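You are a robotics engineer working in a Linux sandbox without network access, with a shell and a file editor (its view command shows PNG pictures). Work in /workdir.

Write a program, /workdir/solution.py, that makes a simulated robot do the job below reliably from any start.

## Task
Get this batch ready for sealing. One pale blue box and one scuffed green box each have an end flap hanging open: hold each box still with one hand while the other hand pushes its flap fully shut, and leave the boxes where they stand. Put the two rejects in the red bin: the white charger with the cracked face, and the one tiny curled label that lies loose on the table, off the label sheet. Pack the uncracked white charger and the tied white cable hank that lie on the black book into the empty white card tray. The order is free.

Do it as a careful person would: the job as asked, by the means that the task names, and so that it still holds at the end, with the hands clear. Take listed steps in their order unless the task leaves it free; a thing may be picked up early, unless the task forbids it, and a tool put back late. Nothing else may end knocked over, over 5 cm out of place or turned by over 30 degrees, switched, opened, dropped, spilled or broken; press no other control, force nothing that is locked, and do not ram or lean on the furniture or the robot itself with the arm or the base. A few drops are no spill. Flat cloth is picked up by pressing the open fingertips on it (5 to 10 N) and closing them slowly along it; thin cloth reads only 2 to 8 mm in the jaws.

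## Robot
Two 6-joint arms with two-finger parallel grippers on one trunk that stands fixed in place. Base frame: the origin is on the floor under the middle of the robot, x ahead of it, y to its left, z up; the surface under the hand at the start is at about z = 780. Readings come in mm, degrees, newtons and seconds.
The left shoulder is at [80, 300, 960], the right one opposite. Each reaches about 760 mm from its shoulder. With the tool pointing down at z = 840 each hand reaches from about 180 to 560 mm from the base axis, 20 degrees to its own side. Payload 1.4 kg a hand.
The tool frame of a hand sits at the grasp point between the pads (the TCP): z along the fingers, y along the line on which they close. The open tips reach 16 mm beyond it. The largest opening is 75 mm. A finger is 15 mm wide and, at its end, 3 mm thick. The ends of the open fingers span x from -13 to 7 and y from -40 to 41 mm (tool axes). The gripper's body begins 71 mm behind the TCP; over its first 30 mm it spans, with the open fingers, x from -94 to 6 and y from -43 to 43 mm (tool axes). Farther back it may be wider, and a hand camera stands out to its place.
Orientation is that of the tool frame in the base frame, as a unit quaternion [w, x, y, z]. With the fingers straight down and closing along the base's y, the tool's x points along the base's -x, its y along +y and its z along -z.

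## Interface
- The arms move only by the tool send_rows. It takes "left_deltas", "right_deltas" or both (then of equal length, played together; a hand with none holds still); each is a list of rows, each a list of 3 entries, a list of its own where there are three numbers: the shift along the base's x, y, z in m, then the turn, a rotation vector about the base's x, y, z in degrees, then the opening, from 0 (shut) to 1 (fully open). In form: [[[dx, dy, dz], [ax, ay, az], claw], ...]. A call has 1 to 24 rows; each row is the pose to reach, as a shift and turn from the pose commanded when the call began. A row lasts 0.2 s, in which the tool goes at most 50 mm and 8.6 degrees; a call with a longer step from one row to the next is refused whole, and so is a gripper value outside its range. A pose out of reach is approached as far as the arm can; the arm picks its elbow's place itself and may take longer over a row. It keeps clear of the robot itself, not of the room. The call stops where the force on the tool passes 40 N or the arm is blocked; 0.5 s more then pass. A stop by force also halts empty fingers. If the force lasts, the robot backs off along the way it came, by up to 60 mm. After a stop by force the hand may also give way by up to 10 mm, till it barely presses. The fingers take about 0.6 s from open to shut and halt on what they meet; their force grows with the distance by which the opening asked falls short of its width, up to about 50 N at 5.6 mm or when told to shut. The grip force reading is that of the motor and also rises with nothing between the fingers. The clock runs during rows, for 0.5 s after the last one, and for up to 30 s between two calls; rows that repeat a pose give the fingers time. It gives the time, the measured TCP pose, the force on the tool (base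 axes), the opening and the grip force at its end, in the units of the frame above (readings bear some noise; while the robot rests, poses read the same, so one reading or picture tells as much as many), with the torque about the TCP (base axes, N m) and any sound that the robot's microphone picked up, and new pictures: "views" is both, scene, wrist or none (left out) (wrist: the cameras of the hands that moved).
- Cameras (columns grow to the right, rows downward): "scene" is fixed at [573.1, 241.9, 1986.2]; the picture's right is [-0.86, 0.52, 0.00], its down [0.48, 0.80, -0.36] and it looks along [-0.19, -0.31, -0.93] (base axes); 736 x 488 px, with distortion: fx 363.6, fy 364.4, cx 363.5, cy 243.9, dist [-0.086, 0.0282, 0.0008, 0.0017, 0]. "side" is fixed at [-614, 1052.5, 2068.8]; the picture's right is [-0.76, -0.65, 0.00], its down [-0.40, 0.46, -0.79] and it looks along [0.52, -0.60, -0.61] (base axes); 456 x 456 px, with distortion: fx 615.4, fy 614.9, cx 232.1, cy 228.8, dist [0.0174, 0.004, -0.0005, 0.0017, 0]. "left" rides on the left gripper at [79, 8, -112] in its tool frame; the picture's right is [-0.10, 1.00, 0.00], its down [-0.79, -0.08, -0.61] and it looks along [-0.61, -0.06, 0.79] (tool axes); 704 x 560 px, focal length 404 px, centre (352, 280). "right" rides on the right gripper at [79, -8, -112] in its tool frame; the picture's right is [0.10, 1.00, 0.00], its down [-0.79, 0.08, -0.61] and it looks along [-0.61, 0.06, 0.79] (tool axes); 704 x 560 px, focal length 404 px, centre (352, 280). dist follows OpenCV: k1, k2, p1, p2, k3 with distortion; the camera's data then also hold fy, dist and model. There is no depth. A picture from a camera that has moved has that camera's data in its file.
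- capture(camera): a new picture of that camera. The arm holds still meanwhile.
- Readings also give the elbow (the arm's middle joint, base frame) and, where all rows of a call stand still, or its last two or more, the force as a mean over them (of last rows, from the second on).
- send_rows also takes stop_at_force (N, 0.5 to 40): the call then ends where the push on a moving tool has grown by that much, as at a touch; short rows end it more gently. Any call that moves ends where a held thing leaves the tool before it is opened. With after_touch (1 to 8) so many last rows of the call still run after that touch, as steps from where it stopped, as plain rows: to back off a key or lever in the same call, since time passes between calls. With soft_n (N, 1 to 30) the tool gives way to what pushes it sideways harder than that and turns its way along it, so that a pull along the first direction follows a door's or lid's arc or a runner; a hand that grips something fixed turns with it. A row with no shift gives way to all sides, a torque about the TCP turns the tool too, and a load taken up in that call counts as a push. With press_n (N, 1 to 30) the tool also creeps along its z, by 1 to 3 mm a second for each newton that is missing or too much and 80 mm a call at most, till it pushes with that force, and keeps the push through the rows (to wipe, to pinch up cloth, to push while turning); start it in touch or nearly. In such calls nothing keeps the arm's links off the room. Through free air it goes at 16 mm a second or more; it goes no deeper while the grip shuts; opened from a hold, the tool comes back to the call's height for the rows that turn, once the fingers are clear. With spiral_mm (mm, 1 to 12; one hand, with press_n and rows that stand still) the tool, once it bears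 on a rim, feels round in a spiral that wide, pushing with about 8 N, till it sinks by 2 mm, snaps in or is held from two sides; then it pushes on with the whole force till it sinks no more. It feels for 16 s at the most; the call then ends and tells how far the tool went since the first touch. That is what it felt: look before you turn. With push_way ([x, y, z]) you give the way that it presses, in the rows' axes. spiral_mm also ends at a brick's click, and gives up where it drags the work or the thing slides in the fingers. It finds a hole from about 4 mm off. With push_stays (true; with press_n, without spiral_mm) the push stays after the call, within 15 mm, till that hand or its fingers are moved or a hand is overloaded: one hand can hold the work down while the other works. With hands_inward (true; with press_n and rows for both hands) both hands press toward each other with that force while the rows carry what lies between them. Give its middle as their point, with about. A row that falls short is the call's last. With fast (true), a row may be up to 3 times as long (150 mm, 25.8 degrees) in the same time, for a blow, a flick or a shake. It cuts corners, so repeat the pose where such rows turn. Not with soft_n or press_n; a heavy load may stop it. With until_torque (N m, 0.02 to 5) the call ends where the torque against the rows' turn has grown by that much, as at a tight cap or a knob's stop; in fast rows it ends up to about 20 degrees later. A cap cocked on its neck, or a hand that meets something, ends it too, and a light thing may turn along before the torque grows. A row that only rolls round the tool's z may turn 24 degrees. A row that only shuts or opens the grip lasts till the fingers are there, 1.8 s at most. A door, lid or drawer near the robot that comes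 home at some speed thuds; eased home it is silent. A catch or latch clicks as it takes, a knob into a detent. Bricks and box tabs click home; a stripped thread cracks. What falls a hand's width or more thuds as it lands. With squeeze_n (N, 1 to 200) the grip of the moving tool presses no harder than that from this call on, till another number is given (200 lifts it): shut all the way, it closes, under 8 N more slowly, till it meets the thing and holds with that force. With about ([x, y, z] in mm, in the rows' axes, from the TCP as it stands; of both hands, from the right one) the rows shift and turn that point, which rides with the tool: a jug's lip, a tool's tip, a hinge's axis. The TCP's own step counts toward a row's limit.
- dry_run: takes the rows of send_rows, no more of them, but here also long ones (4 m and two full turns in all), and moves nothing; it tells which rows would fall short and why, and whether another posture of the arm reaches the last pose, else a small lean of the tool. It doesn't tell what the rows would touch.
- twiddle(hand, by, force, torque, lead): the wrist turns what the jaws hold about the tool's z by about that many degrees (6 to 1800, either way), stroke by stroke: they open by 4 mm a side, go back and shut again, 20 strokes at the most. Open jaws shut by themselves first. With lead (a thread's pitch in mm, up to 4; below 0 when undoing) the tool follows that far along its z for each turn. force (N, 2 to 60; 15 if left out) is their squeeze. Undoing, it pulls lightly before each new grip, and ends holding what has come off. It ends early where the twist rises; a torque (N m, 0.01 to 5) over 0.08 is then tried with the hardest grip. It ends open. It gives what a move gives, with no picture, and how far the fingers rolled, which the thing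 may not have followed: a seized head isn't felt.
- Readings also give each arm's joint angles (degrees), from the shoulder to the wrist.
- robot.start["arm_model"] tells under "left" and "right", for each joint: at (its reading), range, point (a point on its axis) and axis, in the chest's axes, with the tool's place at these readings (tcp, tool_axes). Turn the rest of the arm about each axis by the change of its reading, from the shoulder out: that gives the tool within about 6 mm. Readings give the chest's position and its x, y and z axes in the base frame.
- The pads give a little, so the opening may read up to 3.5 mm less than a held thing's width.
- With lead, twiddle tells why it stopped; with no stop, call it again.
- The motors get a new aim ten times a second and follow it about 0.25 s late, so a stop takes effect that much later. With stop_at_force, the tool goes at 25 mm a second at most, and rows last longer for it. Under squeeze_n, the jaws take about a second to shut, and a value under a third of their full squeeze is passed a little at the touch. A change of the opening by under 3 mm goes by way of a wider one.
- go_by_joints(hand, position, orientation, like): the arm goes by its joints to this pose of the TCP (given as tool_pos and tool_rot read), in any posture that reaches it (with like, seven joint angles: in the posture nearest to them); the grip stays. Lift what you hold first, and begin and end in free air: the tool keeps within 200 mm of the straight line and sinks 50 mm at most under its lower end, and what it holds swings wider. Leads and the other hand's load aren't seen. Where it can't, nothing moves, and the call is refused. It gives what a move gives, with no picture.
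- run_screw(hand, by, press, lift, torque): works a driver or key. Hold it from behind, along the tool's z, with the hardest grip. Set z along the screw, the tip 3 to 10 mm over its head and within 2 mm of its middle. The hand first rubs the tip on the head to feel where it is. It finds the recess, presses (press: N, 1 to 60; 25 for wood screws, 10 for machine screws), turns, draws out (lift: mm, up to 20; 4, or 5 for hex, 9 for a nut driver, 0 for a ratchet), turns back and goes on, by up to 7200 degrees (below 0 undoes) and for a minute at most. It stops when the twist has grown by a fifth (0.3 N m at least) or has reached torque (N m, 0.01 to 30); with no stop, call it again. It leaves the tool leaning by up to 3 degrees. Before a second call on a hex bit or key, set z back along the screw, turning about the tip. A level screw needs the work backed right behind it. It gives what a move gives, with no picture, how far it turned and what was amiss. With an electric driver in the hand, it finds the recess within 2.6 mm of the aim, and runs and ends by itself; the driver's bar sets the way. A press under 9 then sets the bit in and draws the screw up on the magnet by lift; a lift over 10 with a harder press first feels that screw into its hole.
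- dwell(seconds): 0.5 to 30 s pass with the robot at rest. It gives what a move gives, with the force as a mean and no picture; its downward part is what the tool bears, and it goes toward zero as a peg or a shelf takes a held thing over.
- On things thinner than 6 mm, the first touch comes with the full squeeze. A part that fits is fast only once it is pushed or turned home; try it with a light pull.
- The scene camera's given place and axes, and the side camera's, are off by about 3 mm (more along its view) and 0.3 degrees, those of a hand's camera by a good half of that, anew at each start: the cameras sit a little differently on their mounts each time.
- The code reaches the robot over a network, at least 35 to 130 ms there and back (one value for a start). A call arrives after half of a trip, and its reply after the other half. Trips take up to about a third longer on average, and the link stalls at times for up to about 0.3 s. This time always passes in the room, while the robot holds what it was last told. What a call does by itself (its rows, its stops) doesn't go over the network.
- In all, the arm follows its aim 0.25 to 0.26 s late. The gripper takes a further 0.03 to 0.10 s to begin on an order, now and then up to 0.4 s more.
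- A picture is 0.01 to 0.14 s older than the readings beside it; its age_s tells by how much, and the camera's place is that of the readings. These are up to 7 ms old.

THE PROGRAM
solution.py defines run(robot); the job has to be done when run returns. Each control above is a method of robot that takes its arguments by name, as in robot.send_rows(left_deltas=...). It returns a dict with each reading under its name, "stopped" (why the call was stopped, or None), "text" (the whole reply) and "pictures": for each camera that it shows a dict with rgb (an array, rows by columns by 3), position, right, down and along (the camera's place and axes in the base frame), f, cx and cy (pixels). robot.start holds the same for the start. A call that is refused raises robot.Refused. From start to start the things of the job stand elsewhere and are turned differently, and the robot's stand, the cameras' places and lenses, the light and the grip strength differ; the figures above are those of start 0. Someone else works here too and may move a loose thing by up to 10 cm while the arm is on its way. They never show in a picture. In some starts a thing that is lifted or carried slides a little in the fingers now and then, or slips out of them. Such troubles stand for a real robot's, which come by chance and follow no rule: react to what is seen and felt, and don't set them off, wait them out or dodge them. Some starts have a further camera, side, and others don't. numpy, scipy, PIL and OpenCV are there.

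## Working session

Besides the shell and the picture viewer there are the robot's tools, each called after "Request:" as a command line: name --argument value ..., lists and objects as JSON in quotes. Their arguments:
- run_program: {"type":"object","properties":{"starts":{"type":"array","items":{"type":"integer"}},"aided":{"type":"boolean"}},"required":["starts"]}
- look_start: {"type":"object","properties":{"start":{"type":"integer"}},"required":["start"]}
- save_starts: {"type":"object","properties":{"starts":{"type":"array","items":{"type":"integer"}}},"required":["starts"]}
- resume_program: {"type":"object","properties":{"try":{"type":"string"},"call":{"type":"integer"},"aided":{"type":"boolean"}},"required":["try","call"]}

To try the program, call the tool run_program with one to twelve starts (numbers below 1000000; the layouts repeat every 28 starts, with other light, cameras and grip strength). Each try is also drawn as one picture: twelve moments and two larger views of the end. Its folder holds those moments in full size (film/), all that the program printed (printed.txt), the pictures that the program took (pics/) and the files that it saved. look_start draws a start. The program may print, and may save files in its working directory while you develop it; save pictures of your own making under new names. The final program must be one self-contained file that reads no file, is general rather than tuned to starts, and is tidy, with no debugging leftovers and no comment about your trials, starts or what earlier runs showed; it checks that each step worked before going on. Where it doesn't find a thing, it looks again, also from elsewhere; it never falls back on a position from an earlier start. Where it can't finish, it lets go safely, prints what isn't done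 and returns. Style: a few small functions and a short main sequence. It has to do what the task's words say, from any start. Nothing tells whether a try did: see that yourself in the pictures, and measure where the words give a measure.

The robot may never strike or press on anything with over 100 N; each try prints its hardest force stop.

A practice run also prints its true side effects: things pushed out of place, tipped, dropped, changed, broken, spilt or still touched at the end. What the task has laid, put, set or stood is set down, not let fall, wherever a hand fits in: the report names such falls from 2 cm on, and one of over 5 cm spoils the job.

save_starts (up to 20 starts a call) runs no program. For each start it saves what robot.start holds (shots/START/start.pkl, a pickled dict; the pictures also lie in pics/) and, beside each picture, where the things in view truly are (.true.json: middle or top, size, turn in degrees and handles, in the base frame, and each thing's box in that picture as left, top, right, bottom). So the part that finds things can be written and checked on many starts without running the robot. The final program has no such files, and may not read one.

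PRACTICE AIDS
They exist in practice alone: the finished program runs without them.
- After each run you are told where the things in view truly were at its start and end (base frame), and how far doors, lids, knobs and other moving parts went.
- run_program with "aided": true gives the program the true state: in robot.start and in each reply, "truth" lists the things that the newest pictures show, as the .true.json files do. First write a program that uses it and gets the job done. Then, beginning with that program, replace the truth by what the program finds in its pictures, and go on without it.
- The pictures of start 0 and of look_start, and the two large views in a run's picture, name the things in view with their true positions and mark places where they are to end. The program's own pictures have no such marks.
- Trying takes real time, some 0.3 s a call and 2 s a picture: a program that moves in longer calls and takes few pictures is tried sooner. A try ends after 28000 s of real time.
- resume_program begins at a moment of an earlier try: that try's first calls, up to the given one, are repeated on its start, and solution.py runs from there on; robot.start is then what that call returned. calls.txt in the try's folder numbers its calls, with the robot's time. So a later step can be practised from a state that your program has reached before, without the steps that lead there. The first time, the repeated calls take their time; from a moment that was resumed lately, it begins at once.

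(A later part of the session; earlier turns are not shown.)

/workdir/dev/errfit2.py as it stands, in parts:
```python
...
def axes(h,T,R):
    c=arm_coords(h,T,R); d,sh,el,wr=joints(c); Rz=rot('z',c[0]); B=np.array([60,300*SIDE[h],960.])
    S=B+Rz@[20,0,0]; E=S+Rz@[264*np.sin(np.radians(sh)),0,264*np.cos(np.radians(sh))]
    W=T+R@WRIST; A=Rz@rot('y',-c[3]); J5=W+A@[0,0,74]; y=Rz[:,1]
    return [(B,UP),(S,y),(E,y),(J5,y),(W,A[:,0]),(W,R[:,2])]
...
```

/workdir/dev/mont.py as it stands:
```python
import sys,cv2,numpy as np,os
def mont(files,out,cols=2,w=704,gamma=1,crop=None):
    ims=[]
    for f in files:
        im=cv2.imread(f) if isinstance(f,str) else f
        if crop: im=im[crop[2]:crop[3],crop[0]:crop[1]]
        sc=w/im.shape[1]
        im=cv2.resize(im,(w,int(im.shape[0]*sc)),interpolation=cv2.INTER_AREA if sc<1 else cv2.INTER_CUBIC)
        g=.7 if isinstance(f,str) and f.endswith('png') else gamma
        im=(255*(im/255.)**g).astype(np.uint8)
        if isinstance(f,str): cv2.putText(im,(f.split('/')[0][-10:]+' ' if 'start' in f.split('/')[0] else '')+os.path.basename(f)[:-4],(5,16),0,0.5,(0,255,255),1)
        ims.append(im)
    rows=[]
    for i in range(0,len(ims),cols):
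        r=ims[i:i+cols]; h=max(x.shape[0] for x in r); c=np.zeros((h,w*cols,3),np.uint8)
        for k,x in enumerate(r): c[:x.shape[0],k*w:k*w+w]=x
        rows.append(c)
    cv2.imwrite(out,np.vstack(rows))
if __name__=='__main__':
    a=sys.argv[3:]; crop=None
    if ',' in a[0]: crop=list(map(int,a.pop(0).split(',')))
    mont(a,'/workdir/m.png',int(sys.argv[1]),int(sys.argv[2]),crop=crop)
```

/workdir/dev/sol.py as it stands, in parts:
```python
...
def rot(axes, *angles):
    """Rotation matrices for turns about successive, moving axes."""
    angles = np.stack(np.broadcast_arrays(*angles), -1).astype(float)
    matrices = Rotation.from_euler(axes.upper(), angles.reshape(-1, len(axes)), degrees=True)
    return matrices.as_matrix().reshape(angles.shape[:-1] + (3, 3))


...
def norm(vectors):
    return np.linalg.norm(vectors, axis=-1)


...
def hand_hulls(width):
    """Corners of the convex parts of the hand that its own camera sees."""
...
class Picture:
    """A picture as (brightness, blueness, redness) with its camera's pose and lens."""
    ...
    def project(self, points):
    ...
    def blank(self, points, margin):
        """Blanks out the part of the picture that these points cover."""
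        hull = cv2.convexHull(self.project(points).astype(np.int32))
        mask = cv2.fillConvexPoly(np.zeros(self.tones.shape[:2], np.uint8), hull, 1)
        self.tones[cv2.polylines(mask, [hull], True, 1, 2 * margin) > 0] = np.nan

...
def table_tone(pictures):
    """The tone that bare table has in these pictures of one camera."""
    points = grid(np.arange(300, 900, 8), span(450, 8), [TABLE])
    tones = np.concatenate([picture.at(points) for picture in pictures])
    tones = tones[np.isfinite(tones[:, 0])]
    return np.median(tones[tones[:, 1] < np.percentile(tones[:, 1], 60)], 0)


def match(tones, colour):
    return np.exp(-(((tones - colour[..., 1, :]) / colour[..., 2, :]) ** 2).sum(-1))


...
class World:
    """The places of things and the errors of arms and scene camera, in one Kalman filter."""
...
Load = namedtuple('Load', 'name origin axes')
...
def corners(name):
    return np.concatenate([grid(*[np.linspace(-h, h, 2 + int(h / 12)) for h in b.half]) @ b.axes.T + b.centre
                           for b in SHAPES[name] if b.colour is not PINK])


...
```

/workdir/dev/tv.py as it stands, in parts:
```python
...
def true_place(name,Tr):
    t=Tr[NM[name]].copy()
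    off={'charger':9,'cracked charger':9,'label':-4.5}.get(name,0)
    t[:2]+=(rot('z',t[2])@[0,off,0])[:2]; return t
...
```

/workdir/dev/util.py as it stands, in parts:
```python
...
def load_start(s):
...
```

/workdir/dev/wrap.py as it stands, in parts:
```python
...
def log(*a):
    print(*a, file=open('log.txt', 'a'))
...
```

Request:
run_program --starts '[1,2,3,4]'

```text
start 1: the program ran to its end; ended at 381 s after 208 calls; force stops 0; side effects: label stray was dropped, not set down; curled stray label was let fall 12 cm into its place; picture: runs/011_start1/film.png
truly, at the start (base frame, mm): unsealed speaker box middle [570.0, -160.0, 811.0], turned -90.0 degrees; flap of the unsealed speaker box middle [479.0, -160.0, 801.0], turned to 51.4 degrees (shut 0.0, open 70.0); scuffed charger box middle [420.0, 10.0, 799.0], turned 0.0 degrees; flap of the scuffed charger box middle [420.0, -78.0, 802.0], turned to 47.6 degrees (shut 0.0, open 70.0); cracked wall charger middle [597.0, -421.0, 793.0], turned -81.0 degrees; reject bin top [548.0, -615.0, 784.0], turned 123.0 degrees; curled stray label middle [480.0, -300.0, 780.0], turned -90.0 degrees; wall charger middle [533.0, 371.0, 806.0], turned -149.0 degrees; card tray inside top [570.0, 138.0, 782.0], turned 3.0 degrees; tied cable hank middle [590.0, 284.0, 801.0], turned -67.0 degrees; curled stray label end middle [474.0, -300.0, 784.0], turned to -64.0 degrees (shut 0.0, open 90.0); tally book middle [550.0, 320.0, 786.0], turned 0.0 degrees; rear flap of the scuffed charger box middle [420.0, 84.0, 796.0], turned to 0.0 degrees (shut 0.0, open 70.0); card tray middle [570.0, 138.0, 793.0], turned 3.0 degrees; seal label middle [696.0, -269.0, 811.0], turned 97.0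 degrees; flap of the sealed charger box marked b middle [698.0, -269.0, 799.0], turned to 0.0 degrees (shut 0.0, open 70.0)
truly, at the end (base frame, mm): unsealed speaker box middle [570.0, -161.0, 811.0], turned -90.0 degrees; flap of the unsealed speaker box middle [505.0, -161.0, 812.0], turned to -0.0 degrees (shut 0.0, open 70.0); scuffed charger box middle [421.0, 7.0, 799.0], turned 0.0 degrees; flap of the scuffed charger box middle [421.0, -67.0, 796.0], turned to 0.0 degrees (shut 0.0, open 70.0); cracked wall charger middle [597.0, -421.0, 793.0], turned -81.0 degrees; reject bin top [548.0, -615.0, 784.0], turned 123.0 degrees; wall charger middle [566.0, 156.0, 797.0], turned -89.0 degrees; card tray inside top [570.0, 138.0, 782.0], turned 3.0 degrees; tied cable hank middle [590.0, 284.0, 801.0], turned -67.0 degrees
truly, parts that move: flap of the unsealed speaker box turns from 0 (shut) to 70 (open) degrees: 51.4 at the start, -0 to 51.6 on the way, -0 at the end; flap of the scuffed charger box turns from 0 (shut) to 70 (open) degrees: 47.6 at the start, -0 to 48 on the way, 0 at the end; curled stray label end turns from 0 (shut) to 90 (open) degrees: -64 at the start, -86.8 to 30.3 on the way, 30.3 at the end; rear flap of the scuffed charger box turns from 0 (shut) to 70 (open) degrees: 0 at the start, 0 to 0 on the way, 0 at the end; flap of the sealed charger box marked b turns from 0 (shut) to 70 (open) degrees: 0 at the start, 0 to 0 on the way, 0 at the end; seal end of the sealed speaker box marked f turns from 0 (shut) to 90 (open) degrees: 90 at the start, 90 to 90 on the way, 90 at the end; flap of the loosely sealed speaker box turns from 0 (shut) to 70 (open) degrees: -0 at the start, -0 to -0 on the way, -0 at the end; end of the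 label in the first column of the first  turns from 0 (shut) to 90 (open) degrees: -0 at the start, -0 to -0 on the way, -0 at the end
Not done: cracked charger (the fingers met something over the cracked charger).
Not done: hank (the left hand has no way there).

start 2: the program ran to its end; ended at 424 s after 259 calls; force stops 0; side effects: none; picture: runs/011_start2/film.png
truly, at the start (base frame, mm): unsealed speaker box middle [470.0, -60.0, 811.0], turned -90.0 degrees; flap of the unsealed speaker box middle [379.0, -60.0, 801.0], turned to 51.4 degrees (shut 0.0, open 70.0); scuffed charger box middle [320.0, 110.0, 799.0], turned 0.0 degrees; flap of the scuffed charger box middle [320.0, 22.0, 802.0], turned to 47.6 degrees (shut 0.0, open 70.0); cracked wall charger middle [490.0, -231.0, 793.0], turned -101.0 degrees; curled stray label middle [380.0, -200.0, 780.0], turned -90.0 degrees; wall charger middle [457.0, 489.0, 806.0], turned -39.0 degrees; card tray inside top [460.0, 121.0, 782.0], turned -8.0 degrees; tied cable hank middle [489.0, 401.0, 801.0], turned -79.0 degrees; curled stray label end middle [374.0, -200.0, 784.0], turned to -64.0 degrees (shut 0.0, open 90.0); tally book middle [450.0, 420.0, 786.0], turned 0.0 degrees; rear flap of the scuffed charger box middle [320.0, 184.0, 796.0], turned to 0.0 degrees (shut 0.0, open 70.0); pocket speaker middle [476.0, -60.0, 805.0], turned -90.0 degrees; reject bin middle [451.0, -412.0, 842.0], turned -94.0 degrees; card tray middle [460.0, 121.0, 793.0], turned -8.0 degrees; flap of the sealed charger box marked c middle [602.0, -171.0, 832.0], turned to 0.0 degrees (shut 0.0, open 70.0)
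truly, at the end (base frame, mm): unsealed speaker box middle [473.0, -57.0, 811.0], turned -90.0 degrees; flap of the unsealed speaker box middle [408.0, -57.0, 812.0], turned to -0.0 degrees (shut 0.0, open 70.0); scuffed charger box middle [321.0, 108.0, 799.0], turned 0.0 degrees; flap of the scuffed charger box middle [321.0, 34.0, 796.0], turned to 0.0 degrees (shut 0.0, open 70.0); cracked wall charger middle [408.0, -409.0, 797.0], turned -94.0 degrees; wall charger middle [465.0, 137.0, 797.0], turned -98.0 degrees; card tray inside top [460.0, 119.0, 782.0], turned -8.0 degrees; tied cable hank middle [455.0, 82.0, 791.0], turned -99.0 degrees; reject bin middle [451.0, -412.0, 842.0], turned -94.0 degrees; tally book middle [450.0, 420.0, 786.0], turned 0.0 degrees
truly, parts that move: flap of the unsealed speaker box turns from 0 (shut) to 70 (open) degrees: 51.4 at the start, -0 to 51.5 on the way, -0 at the end; flap of the scuffed charger box turns from 0 (shut) to 70 (open) degrees: 47.6 at the start, -0 to 48 on the way, 0 at the end; curled stray label end turns from 0 (shut) to 90 (open) degrees: -64 at the start, -89.3 to -0.1 on the way, -0.1 at the end; rear flap of the scuffed charger box turns from 0 (shut) to 70 (open) degrees: 0 at the start, 0 to 0 on the way, 0 at the end; flap of the sealed charger box marked c turns from 0 (shut) to 70 (open) degrees: 0 at the start, 0 to 0 on the way, 0 at the end; flap of the sealed speaker box marked f turns from 0 (shut) to 70 (open) degrees: -0 at the start, -0 to -0 on the way, -0 at the end; end of the label in the first column of the second turns from 0 (shut) to 90 (open) degrees: 0 at the start, 0 to 0 on the way, 0 at the end; end of the label in the second column of the first turns from 0 (shut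) to 90 (open) degrees: -0 at the start, -0 to -0 on the way, -0 at the end

start 3: the program ran to its end; ended at 434 s after 270 calls; force stops 0; side effects: none; picture: runs/011_start3/film.png
truly, at the start (base frame, mm): unsealed speaker box middle [520.0, -110.0, 811.0], turned -90.0 degrees; flap of the unsealed speaker box middle [429.0, -110.0, 801.0], turned to 51.4 degrees (shut 0.0, open 70.0); scuffed charger box middle [370.0, 60.0, 799.0], turned 0.0 degrees; flap of the scuffed charger box middle [370.0, -28.0, 802.0], turned to 47.6 degrees (shut 0.0, open 70.0); cracked wall charger middle [476.0, -237.0, 793.0], turned -85.0 degrees; reject bin top [447.0, -506.0, 784.0], turned -114.0 degrees; curled stray label middle [430.0, -250.0, 780.0], turned -90.0 degrees; wall charger middle [523.0, 441.0, 806.0], turned 44.0 degrees; card tray inside top [523.0, 125.0, 782.0], turned -86.0 degrees; tied cable hank middle [494.0, 355.0, 801.0], turned 115.0 degrees; tally book middle [500.0, 370.0, 786.0], turned 0.0 degrees; rear flap of the scuffed charger box middle [370.0, 134.0, 796.0], turned to 0.0 degrees (shut 0.0, open 70.0); reject bin middle [447.0, -506.0, 842.0], turned -114.0 degrees; card tray middle [523.0, 125.0, 793.0], turned -86.0 degrees; pocket speaker middle [526.0, -110.0, 805.0], turned -90.0 degrees; flap of the sealed speaker box marked f middle [658.0, -331.0, 874.0], turned to -0.0 degrees (shut 0.0, open 70.0)
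truly, at the end (base frame, mm): unsealed speaker box middle [527.0, -110.0, 811.0], turned -90.0 degrees; flap of the unsealed speaker box middle [462.0, -110.0, 812.0], turned to -0.0 degrees (shut 0.0, open 70.0); scuffed charger box middle [370.0, 60.0, 799.0], turned 0.0 degrees; flap of the scuffed charger box middle [370.0, -28.0, 802.0], turned to 47.6 degrees (shut 0.0, open 70.0); cracked wall charger middle [402.0, -488.0, 797.0], turned -114.0 degrees; reject bin top [447.0, -506.0, 784.0], turned -114.0 degrees; wall charger middle [502.0, 125.0, 797.0], turned 3.0 degrees; card tray inside top [523.0, 125.0, 782.0], turned -86.0 degrees; tied cable hank middle [494.0, 355.0, 801.0], turned 115.0 degrees; pocket speaker middle [533.0, -110.0, 805.0], turned -90.0 degrees; seal label middle [648.0, -208.0, 820.0], turned -83.0 degrees; flap of the sealed charger box marked c middle [652.0, -221.0, 832.0], turned to 0.0 degrees (shut 0.0, open 70.0); seal label middle [646.0, -219.0, 811.0], turned 97.0 degrees; flap of the sealed charger box marked b middle [648.0, -219.0, 799.0], turned to 0.0 degrees (shut 0.0, open 70.0); card tray middle [370.0, 60.0, 796.0], turned 0.0 degrees; sealed charger box marked c middle [725.0, -213.0, 833.0], turned -84.0 degrees
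truly, parts that move: flap of the unsealed speaker box turns from 0 (shut) to 70 (open) degrees: 51.4 at the start, -0 to 51.4 on the way, -0 at the end; flap of the scuffed charger box turns from 0 (shut) to 70 (open) degrees: 47.6 at the start, 47.6 to 47.6 on the way, 47.6 at the end; rear flap of the scuffed charger box turns from 0 (shut) to 70 (open) degrees: 0 at the start, 0 to 0 on the way, 0 at the end; flap of the sealed speaker box marked f turns from 0 (shut) to 70 (open) degrees: -0 at the start, -0 to -0 on the way, -0 at the end; seal end of the sealed speaker box marked f turns from 0 (shut) to 90 (open) degrees: 90 at the start, 90 to 90 on the way, 90 at the end; flap of the sealed charger box marked c turns from 0 (shut) to 70 (open) degrees: 0 at the start, 0 to 0 on the way, 0 at the end; end of the label in the second column of the secon turns from 0 (shut) to 90 (open) degrees: 0 at the start, 0 to 0 on the way, 0 at the end; end of the label in the first column of the first  turns from 0 (shut) to 90 (open) degrees: -0 at the start, -0 to -0 on the way, -0 at the end
Not done: label (it was not found).
Not done: hank (the hank is no longer where it was).
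Not done: green box (the left hand finds no free way).
ne 994, in park
    self.travel(arm_pose(self.hand, (80 * SIDE[self.hand], 270, 190, 10, 0, 0)))
    ~~~~~~~~~~~^^^^^^^^^^^^^^^^^^^^^^^^^^^^^^^^^^^^^^^^^^^^^^^^^^^^^^^^^^^^^^^^^
  File "solution.py", line 980, in travel
    self.move(zip(*plan_route(self, goal, max(self.width, self.opening * (not self.load)), self.other.balls())))
                   ~~~~~~~~~~^^^^^^^^^^^^^^^^^^^^^^^^^^^^^^^^^^^^^^^^^^^^^^^^^^^^^^^^^^^^^^^^^^^^^^^^^^^^^^^^^
  File "solution.py", line 907, in plan_route
    raise Trouble('the %s hand finds no free way' % hand)
<run_path>.Trouble: the left hand finds no free way

start 4: the program ran to its end; ended at 531 s after 298 calls; force stops 0; side effects: label stray was dropped, not set down; curled stray label was let fall 11 cm into its place; picture: runs/011_start4/film.png
truly, at the start (base frame, mm): unsealed speaker box middle [570.0, -210.0, 811.0], turned -90.0 degrees; flap of the unsealed speaker box middle [479.0, -210.0, 801.0], turned to 51.4 degrees (shut 0.0, open 70.0); scuffed charger box middle [420.0, -40.0, 799.0], turned 0.0 degrees; flap of the scuffed charger box middle [420.0, -128.0, 802.0], turned to 47.6 degrees (shut 0.0, open 70.0); cracked wall charger middle [532.0, -370.0, 793.0], turned -15.0 degrees; reject bin top [502.0, -577.0, 784.0], turned 144.0 degrees; curled stray label middle [480.0, -350.0, 780.0], turned -90.0 degrees; wall charger middle [596.0, 219.0, 806.0], turned -74.0 degrees; card tray inside top [578.0, 36.0, 782.0], turned -159.0 degrees; tied cable hank middle [515.0, 207.0, 801.0], turned -169.0 degrees; curled stray label end middle [474.0, -350.0, 784.0], turned to -64.0 degrees (shut 0.0, open 90.0); tally book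 middle [550.0, 270.0, 786.0], turned 0.0 degrees; pocket speaker middle [576.0, -210.0, 805.0], turned -90.0 degrees; rear flap of the scuffed charger box middle [420.0, 34.0, 796.0], turned to 0.0 degrees (shut 0.0, open 70.0); reject bin middle [502.0, -577.0, 842.0], turned 144.0 degrees; flap of the sealed charger box marked b middle [698.0, -319.0, 799.0], turned to 0.0 degrees (shut 0.0, open 70.0)
truly, at the end (base frame, mm): unsealed speaker box middle [559.0, -210.0, 811.0], turned -90.0 degrees; flap of the unsealed speaker box middle [494.0, -210.0, 812.0], turned to 0.4 degrees (shut 0.0, open 70.0); scuffed charger box middle [421.0, -44.0, 799.0], turned 0.0 degrees; flap of the scuffed charger box middle [421.0, -118.0, 796.0], turned to 0.0 degrees (shut 0.0, open 70.0); cracked wall charger middle [492.0, -630.0, 797.0], turned -30.0 degrees; reject bin top [491.0, -610.0, 784.0], turned 148.0 degrees; curled stray label middle [452.0, -570.0, 784.0], turned -18.0 degrees; wall charger middle [568.0, 49.0, 797.0], turned -69.0 degrees; card tray inside top [578.0, 36.0, 782.0], turned -159.0 degrees; tied cable hank middle [515.0, 207.0, 801.0], turned -169.0 degrees; curled stray label end middle [454.0, -561.0, 785.0], turned to 4.9 degrees (shut 0.0, open 90.0); reject bin middle [491.0, -610.0, 842.0], turned 148.0 degrees
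truly, parts that move: flap of the unsealed speaker box turns from 0 (shut) to 70 (open) degrees: 51.4 at the start, 0.4 to 51.5 on the way, 0.4 at the end; flap of the scuffed charger box turns from 0 (shut) to 70 (open) degrees: 47.6 at the start, -0 to 48.3 on the way, 0 at the end; curled stray label end turns from 0 (shut) to 90 (open) degrees: -64 at the start, -86.5 to 5.4 on the way, 4.9 at the end; rear flap of the scuffed charger box turns from 0 (shut) to 70 (open) degrees: 0 at the start, 0 to 0 on the way, 0 at the end; flap of the sealed charger box marked b turns from 0 (shut) to 70 (open) degrees: 0 at the start, 0 to 0 on the way, 0 at the end; seal end of the sealed speaker box marked f turns from 0 (shut) to 90 (open) degrees: 90 at the start, 90 to 90 on the way, 90 at the end; end of the label in the first column of the first  turns from 0 (shut) to 90 (open) degrees: -0 at the start, -0 to -0 on the way, -0 at the end; end of the label in the first column of the second turns from 0 (shut) to 90 (open) degrees: 0 at the start, 0 to 0 on the way, 0 at the end
Not done: hank (the hank does not show at one place).
```

```bash
cd /workdir/runs/011_start1; sed -n '/> pick_up right label/,/> pick_up left charger/p' log.txt | cut -c1-190 | head -120
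```

```text
> pick_up right label bin @31
> search right label @31
    32  75.4 r 17 [ 104.3 -551.4  978.7] err [ 1.2 -5.2 -2.6] 1.1 F [ 1.4 -3.   1.6] w 75.1  
    33  76.2 l 1 [104.3 551.4 978.7] err [-1.  -1.3 -1. ] 0.4 F [1.2 4.6 1.1] w 75.1  
    35  80.7 r 19 [ 462.  -301.9  893.3] err [-4.   3.   0.7] 0.6 F [-6.6 -0.5 -1.9] w 75.1  
  look 36 right True 0.91/32 jump [-0.5  0.1  0.6] 0.3
  best 36 label [ 478.8 -302.3  -86.7] 0.43 d  0.9s
  plan_grasp right label [ 477.4 -304.4  797. ] head -87 tilt -0 lean 0 w 20 cost 7 slack 36 0.3s
    37  85.5 r 14 [ 477.4 -304.4  892. ] err [2.7 1.7 2. ] 0.7 F [1.3 1.2 0.3] w 20.0  
  look 38 right False 0.00/0 jump [0. 0. 0.] 0.0
  best 38 label [ 478.6 -302.4  -89.1] 0.54 d [-0.2 -0.1 -2.5] 0.9s
    39  88.8 r 2 [ 477.1 -304.4  820.1] err [ 2.5 -1.3  3.4] 0.4 F [-2.3  0.8  1.8] w 20.0  
    40  89.6 r 1 [ 477.1 -304.4  820.1] err [-0.  -0.7 -0.6] 0.2 F [0.9 0.1 1.3] w 20.0  
  look 41 right False 0.00/0 jump [ 0.  0. -0.] 0.0
  best 41 label [ 479.1 -303.   -89.1] 0.60 d [ 0.5 -0.7  0. ] 0.8s
    42  91.6 r 1 [ 477.6 -305.1  808.1] err [0.6 0.  0.7] 0.3 F [1.3 0.6 2.4] w 20.0 G 
    43  92.6 r 1 [ 477.6 -305.1  802.5] err [-0.6 -0.  -1.4] 0.4 F [-0.8  0.4  1. ] w 20.0 G 
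    44  93.4 r 1 [ 477.6 -305.1  797. ] err [-0.3  0.3 -1. ] 0.3 F [ 1.  -0.1  1.4] w 20.0 G 
    45  94.4 r 1 [ 477.3 -304.8  796. ] err [ 2.  -0.4  1.5] 0.5 F [0.8 0.7 2.1] w 0.0  
    46  97.3 r 4 [ 477.6 -305.1  892. ] err [ -6.4   0.7 -13.2] 2.3 F [-0.4  1.  -4.2] w 0.0  
  look 47 right False 0.00/0 jump [0. 0. 0.] 0.0
  best 47 label [ 471.1 -333.  -162.5] 0.15 d  0.9s
> set_down right bin @47
  plan_set_down right bin [ 520.6 -637.2  802.7] head 23 tilt 40 lean 0 w 16 cost 11 slack 15 1.6s
    48 104.7 r 21 [ 446.  -626.8  967.7] err [ 2.2 -0.4 11.1] 0.7 F [-7.6  9.8 -5. ] w 0.0  
    49 105.6 r 1 [ 446.  -626.8  967.7] err [ 0.6  0.1 -9.6] 1.4 F [  8.5 -10.3   2.2] w 0.0  
    50 106.4 r 1 [ 446.  -626.8  967.7] err [1.  0.7 1.3] 0.8 F [ 5.2 -7.6  2.3] w 0.0  
  best 51 bin [ 564.  -613.5  123.5] 0.62 d [ 13.6   5.7 181. ] 1.2s
  best 51 bin [ 559.6 -610.3  122.6] 0.46 d [  9.2   9.  180.1] 0.2s
  look 51 right True 0.91/65 jump [ 1.9  0.8 -3.6] 0.5
  plan_set_down right bin [ 573.1 -613.4  804.3] head -147 tilt -10 lean 16 w 16 cost 24 slack 6 2.1s
    53 116.7 r 26 [ 529.7 -587.7  969.3] err [-1.7 -1.2  4.3] 0.6 F [ 4.5 -3.6  1.5] w 0.0  
  best 54 bin [ 528.5 -629.7  -57.3] 0.52 d [ -21.4  -13.3 -180.3] 1.3s
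  best 54 bin [ 546.7 -618.   122.7] 0.50 d [-3.2 -1.5 -0.3] 0.2s
  look 54 right True 1.00/34 jump [-0.1  0.   1.2] 0.8
    55 119.8 r 2 [ 540.4 -594.   944.3] err [-1.5  0.6  5.3] 0.2 F [-5.2  2.7 -1.4] w 0.0  
    56 120.7 r 1 [ 540.4 -594.   944.3] err [ 0.7 -0.6  0.2] 0.4 F [-10.7   6.6  -2.4] w 0.0  
  best 57 bin [ 557.3 -610.4  122.9] 0.46 d [ 7.2  6.3 -0.5] 1.2s
  best 57 bin [ 557.6 -612.5  123.4] 0.48 d [ 7.6  4.1 -0.1] 0.2s
  look 57 right True 1.00/18 jump [-0.   0.  -0.1] 0.0
    58 123.8 r 1 [ 545.5 -596.9  932.3] err [-1.1  0.5 -2.6] 0.5 F [ 5.8 -3.4  2.1] w 0.0 G ["stopped in row 3 (right hand): the force on the tool changed by as much as was asked; the comman
    59 124.7 r 1 [ 544.3 -596.4  929.7] err [-0.6  0.4 -0.4] 0.5 F [ 1.4 -1.7 -0.2] w 15.9  ['heard: thud']
    60 126.9 r 1 [ 544.3 -596.4  964.7] err [ 0.1 -0.2  8.2] 0.9 F [-8.   5.9 -2.6] w 15.9  
    61 127.7 r 1 [ 544.3 -596.4  964.7] err [-0.6  0.7 -1. ] 0.4 F [-6.5  5.1 -1.9] w 15.9  
  look 62 right True 1.00/15 jump [ 0.1 -0.1 -0. ] 0.0
    63 128.9 r 1 [ 530.  -588.5  969.3] err [ 2.   0.5 -9.9] 1.1 F [ 9.  -6.5  2.4] w 15.9  
  look 64 right True 1.00/27 jump [-0.3  0.6  0.6] 0.5
> pick_up right cracked charger bin @64
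  plan_grasp right cracked charger [ 601.2 -424.7  804.8] head 10 tilt 20 lean -8 w 66 cost 18 slack 20 0.2s
    66 135.4 r 25 [ 579.2 -420.3  899.8] err [-1.6 -0.8 11.2] 0.9 F [-4.6  1.7  0.1] w 65.9  
    67 136.5 r 1 [ 579.2 -420.3  899.8] err [ 0.5  0.2 -1.5] 0.3 F [ 7.3 -1.2  0.8] w 65.9  
  look 68 right True 0.73/15 jump [-0.2 -0.3 -0.7] 0.1
  best 68 cracked charger [ 606.9 -421.   -79.6] 0.52 d [2.6 4.  0.9] 0.8s
    69 139.5 r 2 [ 603.8 -420.8  845.1] err [-1.6 -0.7  0.6] 0.5 F [-10.5   1.4   0.6] w 65.9  
  look 70 right False 0.38/8 jump [-0. -0. -0.] 0.0
  best 70 cracked charger [ 607.7 -421.5  -82. ] 0.51 d [ 0.9 -0.5 -2.4] 0.6s
    71 141.4 r 1 [ 604.7 -421.2  833.1] err [ 0.7 -0.6  8.8] 1.3 F [ 4.1 -1.1  0.6] w 65.9 G ["stopped in row 3 (right hand): the force on the tool changed by as much as was asked; the comma
!! pick_up right cracked charger bin the fingers met something over the cracked charger
    72 142.2 l 1 [103.3 549.6 978.6] err [ 0. -0.  0.] 0.0 F [0.3 0.6 1. ] w 75.1  
    73 143.7 r 1 [ 578.5 -417.   900. ] err [ 2.9 -0.3 -1.4] 0.2 F [ 9.3 -2.1  0.8] w 65.9  
> pick_up right cracked charger bin @73
  plan_grasp right cracked charger [ 604.3 -421.6  802.4] head 8 tilt 25 lean -4 w 66 cost 12 slack 31 0.2s
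    74 144.9 r 2 [ 581.6 -421.4  897.4] err [-2.6  2.7  1. ] 0.7 F [ 3.  -1.3  1. ] w 65.9  
  look 75 right True 0.72/18 jump [-0.3  0.2 -0.3] 0.2
  best 75 cracked charger [ 606.9 -422.1  -82. ] 0.57 d [-0.8 -0.6  0. ] 0.8s
    76 147.8 r 2 [ 603.5 -422.2  842.7] err [-2.  -1.5 10.3] 0.4 F [-0.4  0.6 -0.2] w 65.9  
    77 148.8 r 1 [ 603.5 -422.2  842.7] err [ 2.7 -2.1  1.2] 0.8 F [-13.1   2.8  -1.9] w 65.9  
    78 149.6 r 1 [ 603.5 -422.2  842.7] err [ 2.6 -1.3  0.6] 0.8 F [ 2.9 -1.4  0.4] w 65.9  
    79 150.3 r 1 [ 603.5 -422.2  842.7] err [-0.8  0.8 -0.7] 0.3 F [-2.9  1.   0.5] w 65.9  
  look 80 right False 0.00/0 jump [ 0.  0. -0.] 0.0
  best 80 cracked charger [ 607.4 -420.8  -82. ] 0.45 d [ 0.5  1.3 -0. ] 0.5s
    81 152.1 r 1 [ 604.  -420.9  830.7] err [-1.7 -0.3  2.1] 0.5 F [-4.2  0.6  0.4] w 65.9 G 
    82 152.9 r 1 [ 604.  -420.9  830.7] err [-1.2  1.6 -4. ] 0.4 F [ 2.2 -1.   1. ] w 65.9 G 
    83 153.9 r 1 [ 604.  -420.9  826.8] err [-1.2  0.5 -0. ] 0.4 F [-3.3  0.8  0.5] w 65.9 G ["stopped in row 1 (right hand): the force on the tool changed by as much as was asked; the comma
!! pick_up right cracked charger bin the fingers met something over the cracked charger
    84 154.7 l 1 [103.3 549.6 978.6] err [0. 0. 0.] 0.0 F [0.6 0.  0.6] w 75.1  
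    85 156.3 r 1 [ 592.6 -418.2  900. ] err [ -2.    0.7 -12.2] 1.3 F [-0.3 -0.6 -2.6] w 65.9  
> pick_up right cracked charger bin @85
  plan_grasp right cracked charger [ 604.  -420.9  802.4] head 8 tilt 25 lean -4 w 66 cost 11 slack 32 0.2s
    86 157.2 r 1 [ 581.3 -420.7  897.4] err [2.5 2.  7.2] 0.9 F [ 0.7  0.2 -0.8] w 65.9  
    87 158.0 r 1 [ 581.3 -420.7  897.4] err [ 0.5 -1.6  6.4] 0.6 F [3.5 0.4 1.1] w 65.9  
    88 158.8 r 1 [ 581.3 -420.7  897.4] err [-0.6 -0.6  2. ] 0.3 F [-0.3 -0.2  1.8] w 65.9  
  look 89 right True 0.69/16 jump [-0.1  0.2  0.2] 0.1
  best 89 cracked charger [ 606.  -422.4  101. ] 0.50 d [ -1.4  -1.6 183.1] 0.8s
  plan_grasp right cracked charger [ 602.6 -422.7  802.4] head 11 tilt 25 lean -4 w 66 cost 12 slack 32 0.2s
    90 160.7 r 1 [ 580.  -423.7  897.4] err [0.4 0.9 1.9] 0.6 F [-5.5  1.6 -0.7] w 65.9  
  look 91 right True 0.67/18 jump [-0.1 -0.   0.1] 0.1
  best 91 cracked charger [ 606.3 -422.6  -81.7] 0.57 d [   0.3   -0.3 -182.7] 1.0s
  plan_grasp right cracked charger [ 602.8 -422.8  802.4] head 8 tilt 25 lean -4 w 66 cost 12 slack 32 0.2s
    92 162.8 r 1 [ 580.2 -422.7  897.4] err [-0.7 -0.1 -1.8] 0.7 F [-7.6  2.  -0.1] w 65.9  
  look 93 right True 0.62/16 jump [-0.1  0.1  0.1] 0.1
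  best 93 cracked charger [ 606.3 -422.9  -81.8] 0.56 d [-0.  -0.3 -0.2] 1.0s
    94 165.9 r 2 [ 602.8 -423.   842.7] err [-3.3 -1.6 -0.6] 0.8 F [ 0.5 -0.9 -0.6] w 65.9  
    95 166.7 r 1 [ 602.8 -423.   842.7] err [ 3.1 -0.3  1. ] 0.7 F [ 4.1 -1.9  1.3] w 65.9  
    96 167.4 r 1 [ 602.8 -423.   842.7] err [ 0.9 -0.   0.2] 0.4 F [ 4.8 -2.1  0.3] w 65.9  
  look 97 right False 0.00/0 jump [0. 0. 0.] 0.0
  best 97 cracked charger [ 608.2 -420.5  -80.8] 0.51 d [1.9 2.4 1. ] 0.5s
    98 169.2 r 1 [ 604.7 -420.7  830.7] err [-0.5 -1.9  3.2] 0.5 F [-3.8  0.4  1.2] w 65.9 G 
    99 170.3 r 1 [ 604.7 -420.7  830.7] err [-1.2 -1.3 -2. ] 0.5 F [-0.7  0.3 -0.3] w 65.9 G ["stopped in row 1 (right hand): the force on the tool changed by as much as was asked; the comma
!! pick_up right cracked charger bin the fingers met something over the cracked charger
   100 171.1 l 1 [103.4 549.7 978.6] err [-0.  0. -0.] 0.0 F [-0.2 -0.3  1. ] w 75.1  
   101 172.7 r 1 [ 591.6 -419.7  900. ] err [ -1.5  -0.1 -10.4] 1.1 F [ 8.2 -1.4  0.6] w 65.9  
> pick_up left charger tray @101
```

```bash
cd /workdir/runs; for s in 1 3 4; do echo == $s; grep "best\|!!\|^> \|plan_[gs]" 011_start$s/log.txt | grep "hank\|label\|!!" | cut -c1-150; done; grep -h "\['" 011_*/log.txt | sed "s/.*\['/'/" | sort | uniq -c
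```

```text
== 1
  best 8 hank [593.4 280.3 116.1] 0.36 d  1.2s
> pick_up right label bin @31
> search right label @31
  best 36 label [ 478.8 -302.3  -86.7] 0.43 d  0.9s
  plan_grasp right label [ 477.4 -304.4  797. ] head -87 tilt -0 lean 0 w 20 cost 7 slack 36 0.3s
  best 38 label [ 478.6 -302.4  -89.1] 0.54 d [-0.2 -0.1 -2.5] 0.9s
  best 41 label [ 479.1 -303.   -89.1] 0.60 d [ 0.5 -0.7  0. ] 0.8s
  best 47 label [ 471.1 -333.  -162.5] 0.15 d  0.9s
!! pick_up right cracked charger bin the fingers met something over the cracked charger
!! pick_up right cracked charger bin the fingers met something over the cracked charger
!! pick_up right cracked charger bin the fingers met something over the cracked charger
> pick_up left hank tray @128
> search left hank @128
  best 133 hank [728.   31.9  97.9] 0.41 d  1.0s
  best 136 hank [795.4  43.8  96.9] 0.46 d  1.0s
!! plan_grasp left hank the left hand has no way there
!! pick_up left hank tray the left hand has no way there
> pick_up left hank tray @138
!! plan_grasp left hank the left hand has no way there
!! pick_up left hank tray the left hand has no way there
> pick_up left hank tray @140
!! plan_grasp left hank the left hand has no way there
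!! pick_up left hank tray the left hand has no way there
!! plan_hold left blue box the left hand has no way there
!! plan_hold right green box the right hand has no way there
== 3
  best 7 hank [486.4 356.9 116.2] 0.44 d  1.1s
> pick_up right label bin @30
> search right label @30
  best 37 label [ 494.8 -429.5 -176.7] 0.15 d  0.9s
  best 40 label [ 400.6 -670.4  -97.7] 0.10 d  0.9s
  best 43 label [ 423.8 -246.5 -105.4] 0.37 d  0.9s
  best 45 label [ 424.4 -247.4  -95.6] 0.40 d  0.9s
  best 47 label [481.5 -20.4 112.9] 0.15 d  0.9s
  best 49 label [480.1 188.8 -46.8] 0.22 d  0.9s
  best 52 label [ 432.7 -661.8  141.8] 0.16 d  0.9s
  best 55 label [ 463.1 -388.5   30.2] 0.15 d  0.9s
  best 57 label [650.1 -82.    5.3] 0.17 d  0.9s
  best 59 label [653.8 -38.6  91.3] 0.22 d  0.8s
  best 61 label [ 689.6   90.7 -178.4] 0.19 d  0.9s
!! search right label it was not found
!! pick_up right label bin it was not found
> pick_up right label bin @63
> search right label @63
  best 72 label [ 654.8 -503.5   47.7] 0.15 d  0.9s
  best 74 label [ 278.1 -561.    12.7] 0.15 d  1.0s
  best 76 label [ 423.6 -248.7  -78.9] 0.35 d  0.9s
  best 78 label [ 424.7 -248.2  -92.8] 0.38 d  0.9s
  best 80 label [ 386.7 -140.    65.2] 0.15 d  0.9s
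  best 82 label [472.8 181.3 -38.3] 0.19 d  0.9s
  best 85 label [ 430.9 -662.6   46. ] 0.16 d  1.0s
  best 88 label [ 626.2 -498.8   47.7] 0.15 d  1.0s
  best 90 label [650.6 -83.1  -2.4] 0.18 d  0.9s
  best 92 label [656.6 -38.2  94.5] 0.22 d  1.1s
  best 94 label [ 689.9   90.6 -178.8] 0.19 d  0.9s
!! search right label it was not found
!! pick_up right label bin it was not found
> pick_up right label bin @96
> search right label @96
  best 104 label [ 662.3 -510.1   47.7] 0.15 d  0.9s
  best 107 label [ 415.4 -684.4 -198.4] 0.15 d  1.1s
  best 110 label [ 423.4 -248.3  -84.7] 0.37 d  0.9s
  best 112 label [ 424.9 -248.2  -95.7] 0.38 d  0.9s
  best 114 label [ 386.7 -140.9   65.2] 0.15 d  0.9s
  best 116 label [ 448.6   37.7 -189. ] 0.19 d  1.0s
  best 119 label [ 437.2 -667.  -129.1] 0.17 d  0.9s
  best 122 label [ 585.4 -461.4 -195.1] 0.16 d  0.9s
  best 124 label [445.4 -71.9  35.5] 0.19 d  0.9s
  best 126 label [659.4 -38.1 -78.1] 0.22 d  0.9s
  best 128 label [689.4  92.1 181.4] 0.21 d  0.8s
!! search right label it was not found
!! pick_up right label bin it was not found
!! pick_up left charger tray the fingers met something over the charger
> pick_up left hank tray @202
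  plan_grasp left hank [484.6 356.  812.8] head 26 tilt 10 lean -0 w 38 cost 5 slack 43 0.2s
  best 204 hank [495.  359.  115.4] 0.43 d [ 8.6  2.2 -0.8] 0.8s
  best 208 hank [487.2 355.3 114.9] 0.30 d [-7.8 -3.7 -0.5] 0.5s
!! pick_up left hank tray the hank is no longer where it was
> pick_up left hank tray @210
  plan_grasp left hank [493.2 358.2 812.8] head 25 tilt 10 lean 0 w 38 cost 2 slack 42 0.2s
  best 212 hank [494.8 358.6 115.1] 0.43 d [-0.2 -0.5 -0.3] 0.9s
  best 216 hank [490.8 357.  114.8] 0.32 d [-4.  -1.5 -0.3] 0.6s
!! pick_up left hank tray the hank is no longer where it was
> pick_up left hank tray @218
  plan_grasp left hank [493.  357.7 812.8] head 25 tilt 10 lean 0 w 38 cost 2 slack 42 0.2s
  best 220 hank [494.7 358.6 115.1] 0.41 d [-0.1  0.  -0. ] 0.9s
  best 224 hank [483.3 353.1 114.8] 0.32 d [-11.5  -5.5  -0.3] 0.6s
!! pick_up left hank tray the hank is no longer where it was
!! shut_flap green box the left hand finds no free way
!! shut_flap green box the left hand finds no free way
!! shut_flap green box the left hand finds no free way
== 4
  best 8 hank [ 517.5  204.8 -168.7] 0.44 d  1.1s
> pick_up right label bin @30
> search right label @30
  best 36 label [ 479.4 -348.1  -91.6] 0.49 d  0.9s
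  plan_grasp right label [ 477.9 -346.1  797. ] head 88 tilt -0 lean 0 w 20 cost 7 slack 27 0.3s
  best 38 label [ 479.3 -348.   -91.3] 0.54 d [-0.   0.1  0.4] 0.9s
  best 41 label [ 478.1 -348.   -92. ] 0.57 d [-1.2 -0.  -0.7] 0.8s
  best 48 label [ 475.5 -315.2    2.1] 0.15 d  0.9s
> pick_up left hank tray @131
  plan_grasp left hank [516.8 208.6 812.9] head -79 tilt 30 lean 0 w 38 cost 5 slack 43 0.2s
  best 134 hank [ 517.1  208.7 -170. ] 0.40 d [-0.4  3.9 -1.4] 1.0s
> search left hank @134
  best 137 hank [ 516.8  207.8 -167.1] 0.40 d [-0.7  3.   1.6] 1.0s
  best 140 hank [726.  -12.1 -83.5] 0.43 d [ 208.5 -216.9   85.2] 0.9s
  best 143 hank [ 260.   577.9 -132.7] 0.15 d [-257.5  373.1   35.9] 1.0s
  best 145 hank [ 513.9  255.8 -181.1] 0.30 d [ -3.6  51.  -12.4] 1.0s
  best 147 hank [ 511.7  208.9 -154.9] 0.34 d [-5.8  4.1 13.7] 0.9s
  best 149 hank [481.7 -80.5 -89.9] 0.30 d [ -35.8 -285.3   78.7] 0.9s
  best 151 hank [ 500.4  -47.8 -180.4] 0.31 d [ -17.1 -252.6  -11.7] 1.0s
  best 153 hank [ 620.   660.5 -228.9] 0.15 d [102.5 455.7 -60.2] 1.0s
  best 156 hank [570.8 313.5 -90.6] 0.29 d [ 53.3 108.7  78.1] 0.9s
  best 159 hank [ 518.9  208.6 -173.9] 0.42 d [ 1.4  3.8 -5.2] 0.8s
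  plan_grasp left hank [518.5 212.5 812.9] head -84 tilt 30 lean 0 w 38 cost 4 slack 38 0.2s
  best 162 hank [ 517.6  208.7 -167.6] 0.36 d [-1.3  0.   6.3] 0.9s
> search left hank @162
  best 165 hank [ 518.9  208.2 -174.5] 0.41 d [-0.  -0.4 -0.6] 1.0s
  plan_grasp left hank [518.5 212.1 812.9] head -84 tilt 30 lean 0 w 38 cost 4 slack 38 0.2s
  best 168 hank [ 517.6  208.6 -168.4] 0.36 d [-1.3  0.3  6. ] 0.9s
> search left hank @168
  best 172 hank [ 519.1  208.5 -173.9] 0.41 d [0.3 0.3 0.5] 1.0s
  plan_grasp left hank [518.7 212.3 812.9] head -84 tilt 30 lean 0 w 38 cost 4 slack 38 0.2s
  best 175 hank [ 517.4  209.  -168.1] 0.36 d [-1.8  0.5  5.8] 0.8s
> search left hank @175
  best 178 hank [ 519.   208.6 -174.3] 0.41 d [-0.1  0.1 -0.4] 0.8s
!! pick_up left hank tray the hank does not show at one place
> pick_up left hank tray @180
  plan_grasp left hank [518.7 212.5 812.9] head -84 tilt 30 lean 0 w 38 cost 4 slack 38 0.2s
  best 183 hank [ 517.9  208.8 -167.5] 0.36 d [-1.1  0.2  6.8] 0.8s
> search left hank @183
  best 186 hank [ 519.   208.6 -174.5] 0.42 d [-0.   0.  -0.2] 0.8s
  plan_grasp left hank [518.6 212.5 812.9] head -84 tilt 30 lean 0 w 38 cost 4 slack 38 0.2s
  best 189 hank [ 517.5  203.8 -170.3] 0.34 d [-1.5 -4.8  4.2] 0.8s
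> search left hank @189
  best 192 hank [ 519.   208.4 -174.5] 0.43 d [ 0.1 -0.2 -0. ] 0.8s
  plan_grasp left hank [518.7 212.3 812.9] head -84 tilt 30 lean 0 w 38 cost 4 slack 38 0.2s
  best 195 hank [ 517.5  209.1 -168.3] 0.35 d [-1.5  0.6  6.2] 0.9s
> search left hank @195
  best 199 hank [ 516.5  208.4 -168.7] 0.40 d [-2.5  0.   5.8] 0.9s
  plan_grasp left hank [515.8 212.2 812.9] head -79 tilt 30 lean 0 w 38 cost 4 slack 43 0.2s
  best 202 hank [ 517.   208.9 -170. ] 0.39 d [ 0.5  0.4 -1.4] 0.8s
> search left hank @202
  best 205 hank [ 517.1  208.7 -167.6] 0.43 d [0.5 0.3 1. ] 0.7s
!! pick_up left hank tray the hank does not show at one place
> pick_up left hank tray @207
  plan_grasp left hank [516.2 212.5 812.9] head -78 tilt 30 lean 0 w 38 cost 4 slack 44 0.2s
  best 210 hank [ 517.   208.6 -169.8] 0.39 d [-0.  -0.1 -2.2] 0.8s
> search left hank @210
  best 213 hank [ 516.7  208.6 -168.7] 0.41 d [-0.4 -0.2 -1.1] 0.8s
  plan_grasp left hank [516.  212.3 812.9] head -79 tilt 30 lean -0 w 38 cost 4 slack 43 0.2s
  best 216 hank [ 517.1  208.9 -169.9] 0.39 d [ 0.4  0.3 -1.2] 0.9s
> search left hank @216
  best 219 hank [ 519.1  208.9 -174.8] 0.42 d [ 2.4  0.4 -6.2] 0.8s
  plan_grasp left hank [518.7 212.8 812.9] head -85 tilt 30 lean 0 w 38 cost 4 slack 37 0.2s
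  best 222 hank [ 517.6  208.7 -168.3] 0.36 d [-1.5 -0.2  6.6] 0.8s
> search left hank @222
  best 225 hank [ 518.8  208.9 -174.2] 0.44 d [-0.3  0.   0.6] 0.9s
  plan_grasp left hank [518.4 212.8 812.9] head -84 tilt 30 lean 0 w 38 cost 4 slack 38 0.2s
  best 228 hank [ 517.7  204.  -170. ] 0.35 d [-1.1 -4.9  4.1] 0.9s
> search left hank @228
  best 231 hank [ 519.   208.8 -174.3] 0.42 d [ 0.2 -0.2 -0.1] 1.0s
!! pick_up left hank tray the hank does not show at one place
!! plan_hold left blue box the left hand has no way there
!! plan_hold right green box the right hand has no way there
      8 'heard: thud']
      1 'left hand out of reach, approached as far as the arm can: row 1 (row 1: the arm would meet the other arm; short by 3.0 mm and 0.0 degrees)']
      1 'left hand out of reach, approached as far as the arm can: row 8 (row 8: the arm would meet the other arm; short by 8.0 mm and 0.0 degrees)']
      1 'right hand out of reach, approached as far as the arm can: row 1 (row 1: joint 4 at its end (1 is at the shoulder); short by 13.0 mm and 0.0 degrees)']
      2 'right hand out of reach, approached as far as the arm can: row 1 (row 1: joint 4 at its end (1 is at the shoulder); short by 13.0 mm and 1.0 degrees)']
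      1 'right hand out of reach, approached as far as the arm can: row 1 (row 1: joint 4 at its end (1 is at the shoulder); short by 16.0 mm and 1.0 degrees)']
      2 'right hand out of reach, approached as far as the arm can: row 1 (row 1: joint 4 at its end (1 is at the shoulder); short by 17.0 mm and 1.0 degrees)']
      1 'right hand out of reach, approached as far as the arm can: row 1 (row 1: joint 4 at its end (1 is at the shoulder); short by 19.0 mm and 0.0 degrees)']
      1 'right hand out of reach, approached as far as the arm can: row 1 (row 1: joint 4 at its end (1 is at the shoulder); short by 19.0 mm and 1.0 degrees)']
      1 'right hand out of reach, approached as far as the arm can: row 1 (row 1: joint 4 at its end (1 is at the shoulder); short by 21.0 mm and 1.0 degrees)']
      2 'right hand out of reach, approached as far as the arm can: row 1 (row 1: the arm would meet the other arm; short by 27.0 mm and 1.0 degrees)']
      4 'right hand out of reach, approached as far as the arm can: row 1 (row 1: the arm would meet the other arm; short by 28.0 mm and 1.0 degrees)']
      2 'right hand out of reach, approached as far as the arm can: row 1 (row 1: the arm would meet the other arm; short by 29.0 mm and 1.0 degrees)']
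      1 'right hand out of reach, approached as far as the arm can: row 3 (row 3: joint 4 at its end (1 is at the shoulder); short by 8.0 mm and 0.0 degrees)']
      1 'right hand out of reach, approached as far as the arm can: row 4 (row 4: joint 4 at its end (1 is at the shoulder); short by 4.0 mm and 0.0 degrees)']
      1 'right hand out of reach, approached as far as the arm can: row 7 (row 7: the arm would meet the other arm; short by 8.0 mm and 0.0 degrees)']
```

```bash
cd /workdir/dev; cat > ds.py <<'E'
from tv import *
from mont import mont
import pickle,glob,json,os,re
def looks(run):
    """yields (record, picture, world)"""
    D='/workdir/runs/'+run; L=pickle.load(open(D+'/looks.pkl','rb'))
    F=sorted(f for f in glob.glob(D+'/pics/*.png') if not os.path.basename(f).startswith('000'))
    zero={l['cam']:l['arm']['zero'] for l in L if l['arm']}; eye={l['cam']:l['arm']['eye'] for l in L if l['arm']}
    for l in L:
        if 'k' not in l: continue
        def get(l=l):
            f=F[l['k']]; assert l['cam'] in f,(f,l['cam'])
            d=json.load(open(f[:-4]+'.json')); d['rgb']=cv2.imread(f)[...,::-1].copy(); p=Picture(d); p.rgb=d['rgb']
            W=World(); W.__dict__.update(l['world'])
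            if l['arm']:
                a=l['arm']; p.position,p.axes=eye[l['cam']]; p.tones-=zero[l['cam']]
                for h in hand_hulls(75 if not a['zero'].any() else a['width']): p.blank(h,4)
                if a['load']: ld=Load(*a['load']); p.raw=p.tones.copy(); p.blank(corners(ld.name)@ld.axes.T+ld.origin,14)
            p.position,p.axes=l['position'],l['axes']
            if not l['arm']: p.tones-=table_tone([p])
            return p,W
        yield l,get
def truth_of(run): return load_start(int(run.split('start')[1])%28)[1]
def rect(p,place,z,rx,ry,res):
    X,Y=np.meshgrid(np.arange(-rx,rx,res),np.arange(-ry,ry,res))
    P=np.stack([X,Y,0*X],-1)@rot('z',place[2]).T+(*place[:2],z); uv=p.project(P).astype(np.float32)-.5
    return cv2.remap(p.rgb[...,::-1].copy(),uv[...,0],uv[...,1],cv2.INTER_CUBIC)
def bests(run,name):
    o={}
    for l in open('/workdir/runs/%s/log.txt'%run):
        m=re.match(r'  best (\d+) %s \[(.*?)\] ([-\d.]+)'%name,l)
        if m: o.setdefault(int(m[1]),(np.array(m[2].split(),float),float(m[3])))
    return o
E
cat > t8.py <<'E'
from ds import *
H=[];Lb=[]
for run in ('011_start1','011_start2','011_start3','011_start4'):
    Tr=truth_of(run)
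    for name,out,z,rx,ry,res in(('hank',H,803,25,55,.25),('label',Lb,780,14,16,.14)):
        B=bests(run,name); t=true_place(name,Tr); k=0
        for l,get in looks(run):
            if l['n'] in B and norm(B[l['n']][0][:2]-t[:2])<15 and B[l['n']][1]>.25 and k<3:
                p,W=get(); k+=1; im=rect(p,(*B[l['n']][0][:2],t[2]),z,rx,ry,res); cv2.putText(im,'%s %d %.2f'%(run[-1],l['n'],B[l['n']][1]),(3,14),0,.5,(0,255,255)); out.append(im)
mont(H[:9],'/workdir/m0.png',9,200,.7); mont(Lb[:9]+Lb[-3:],'/workdir/m1.png',12,150,.7)
cv2.imwrite('/workdir/m.png',np.vstack([cv2.imread('/workdir/m0.png'),cv2.imread('/workdir/m1.png')]))
E
python3 t8.py
```

```text
(no output)
```

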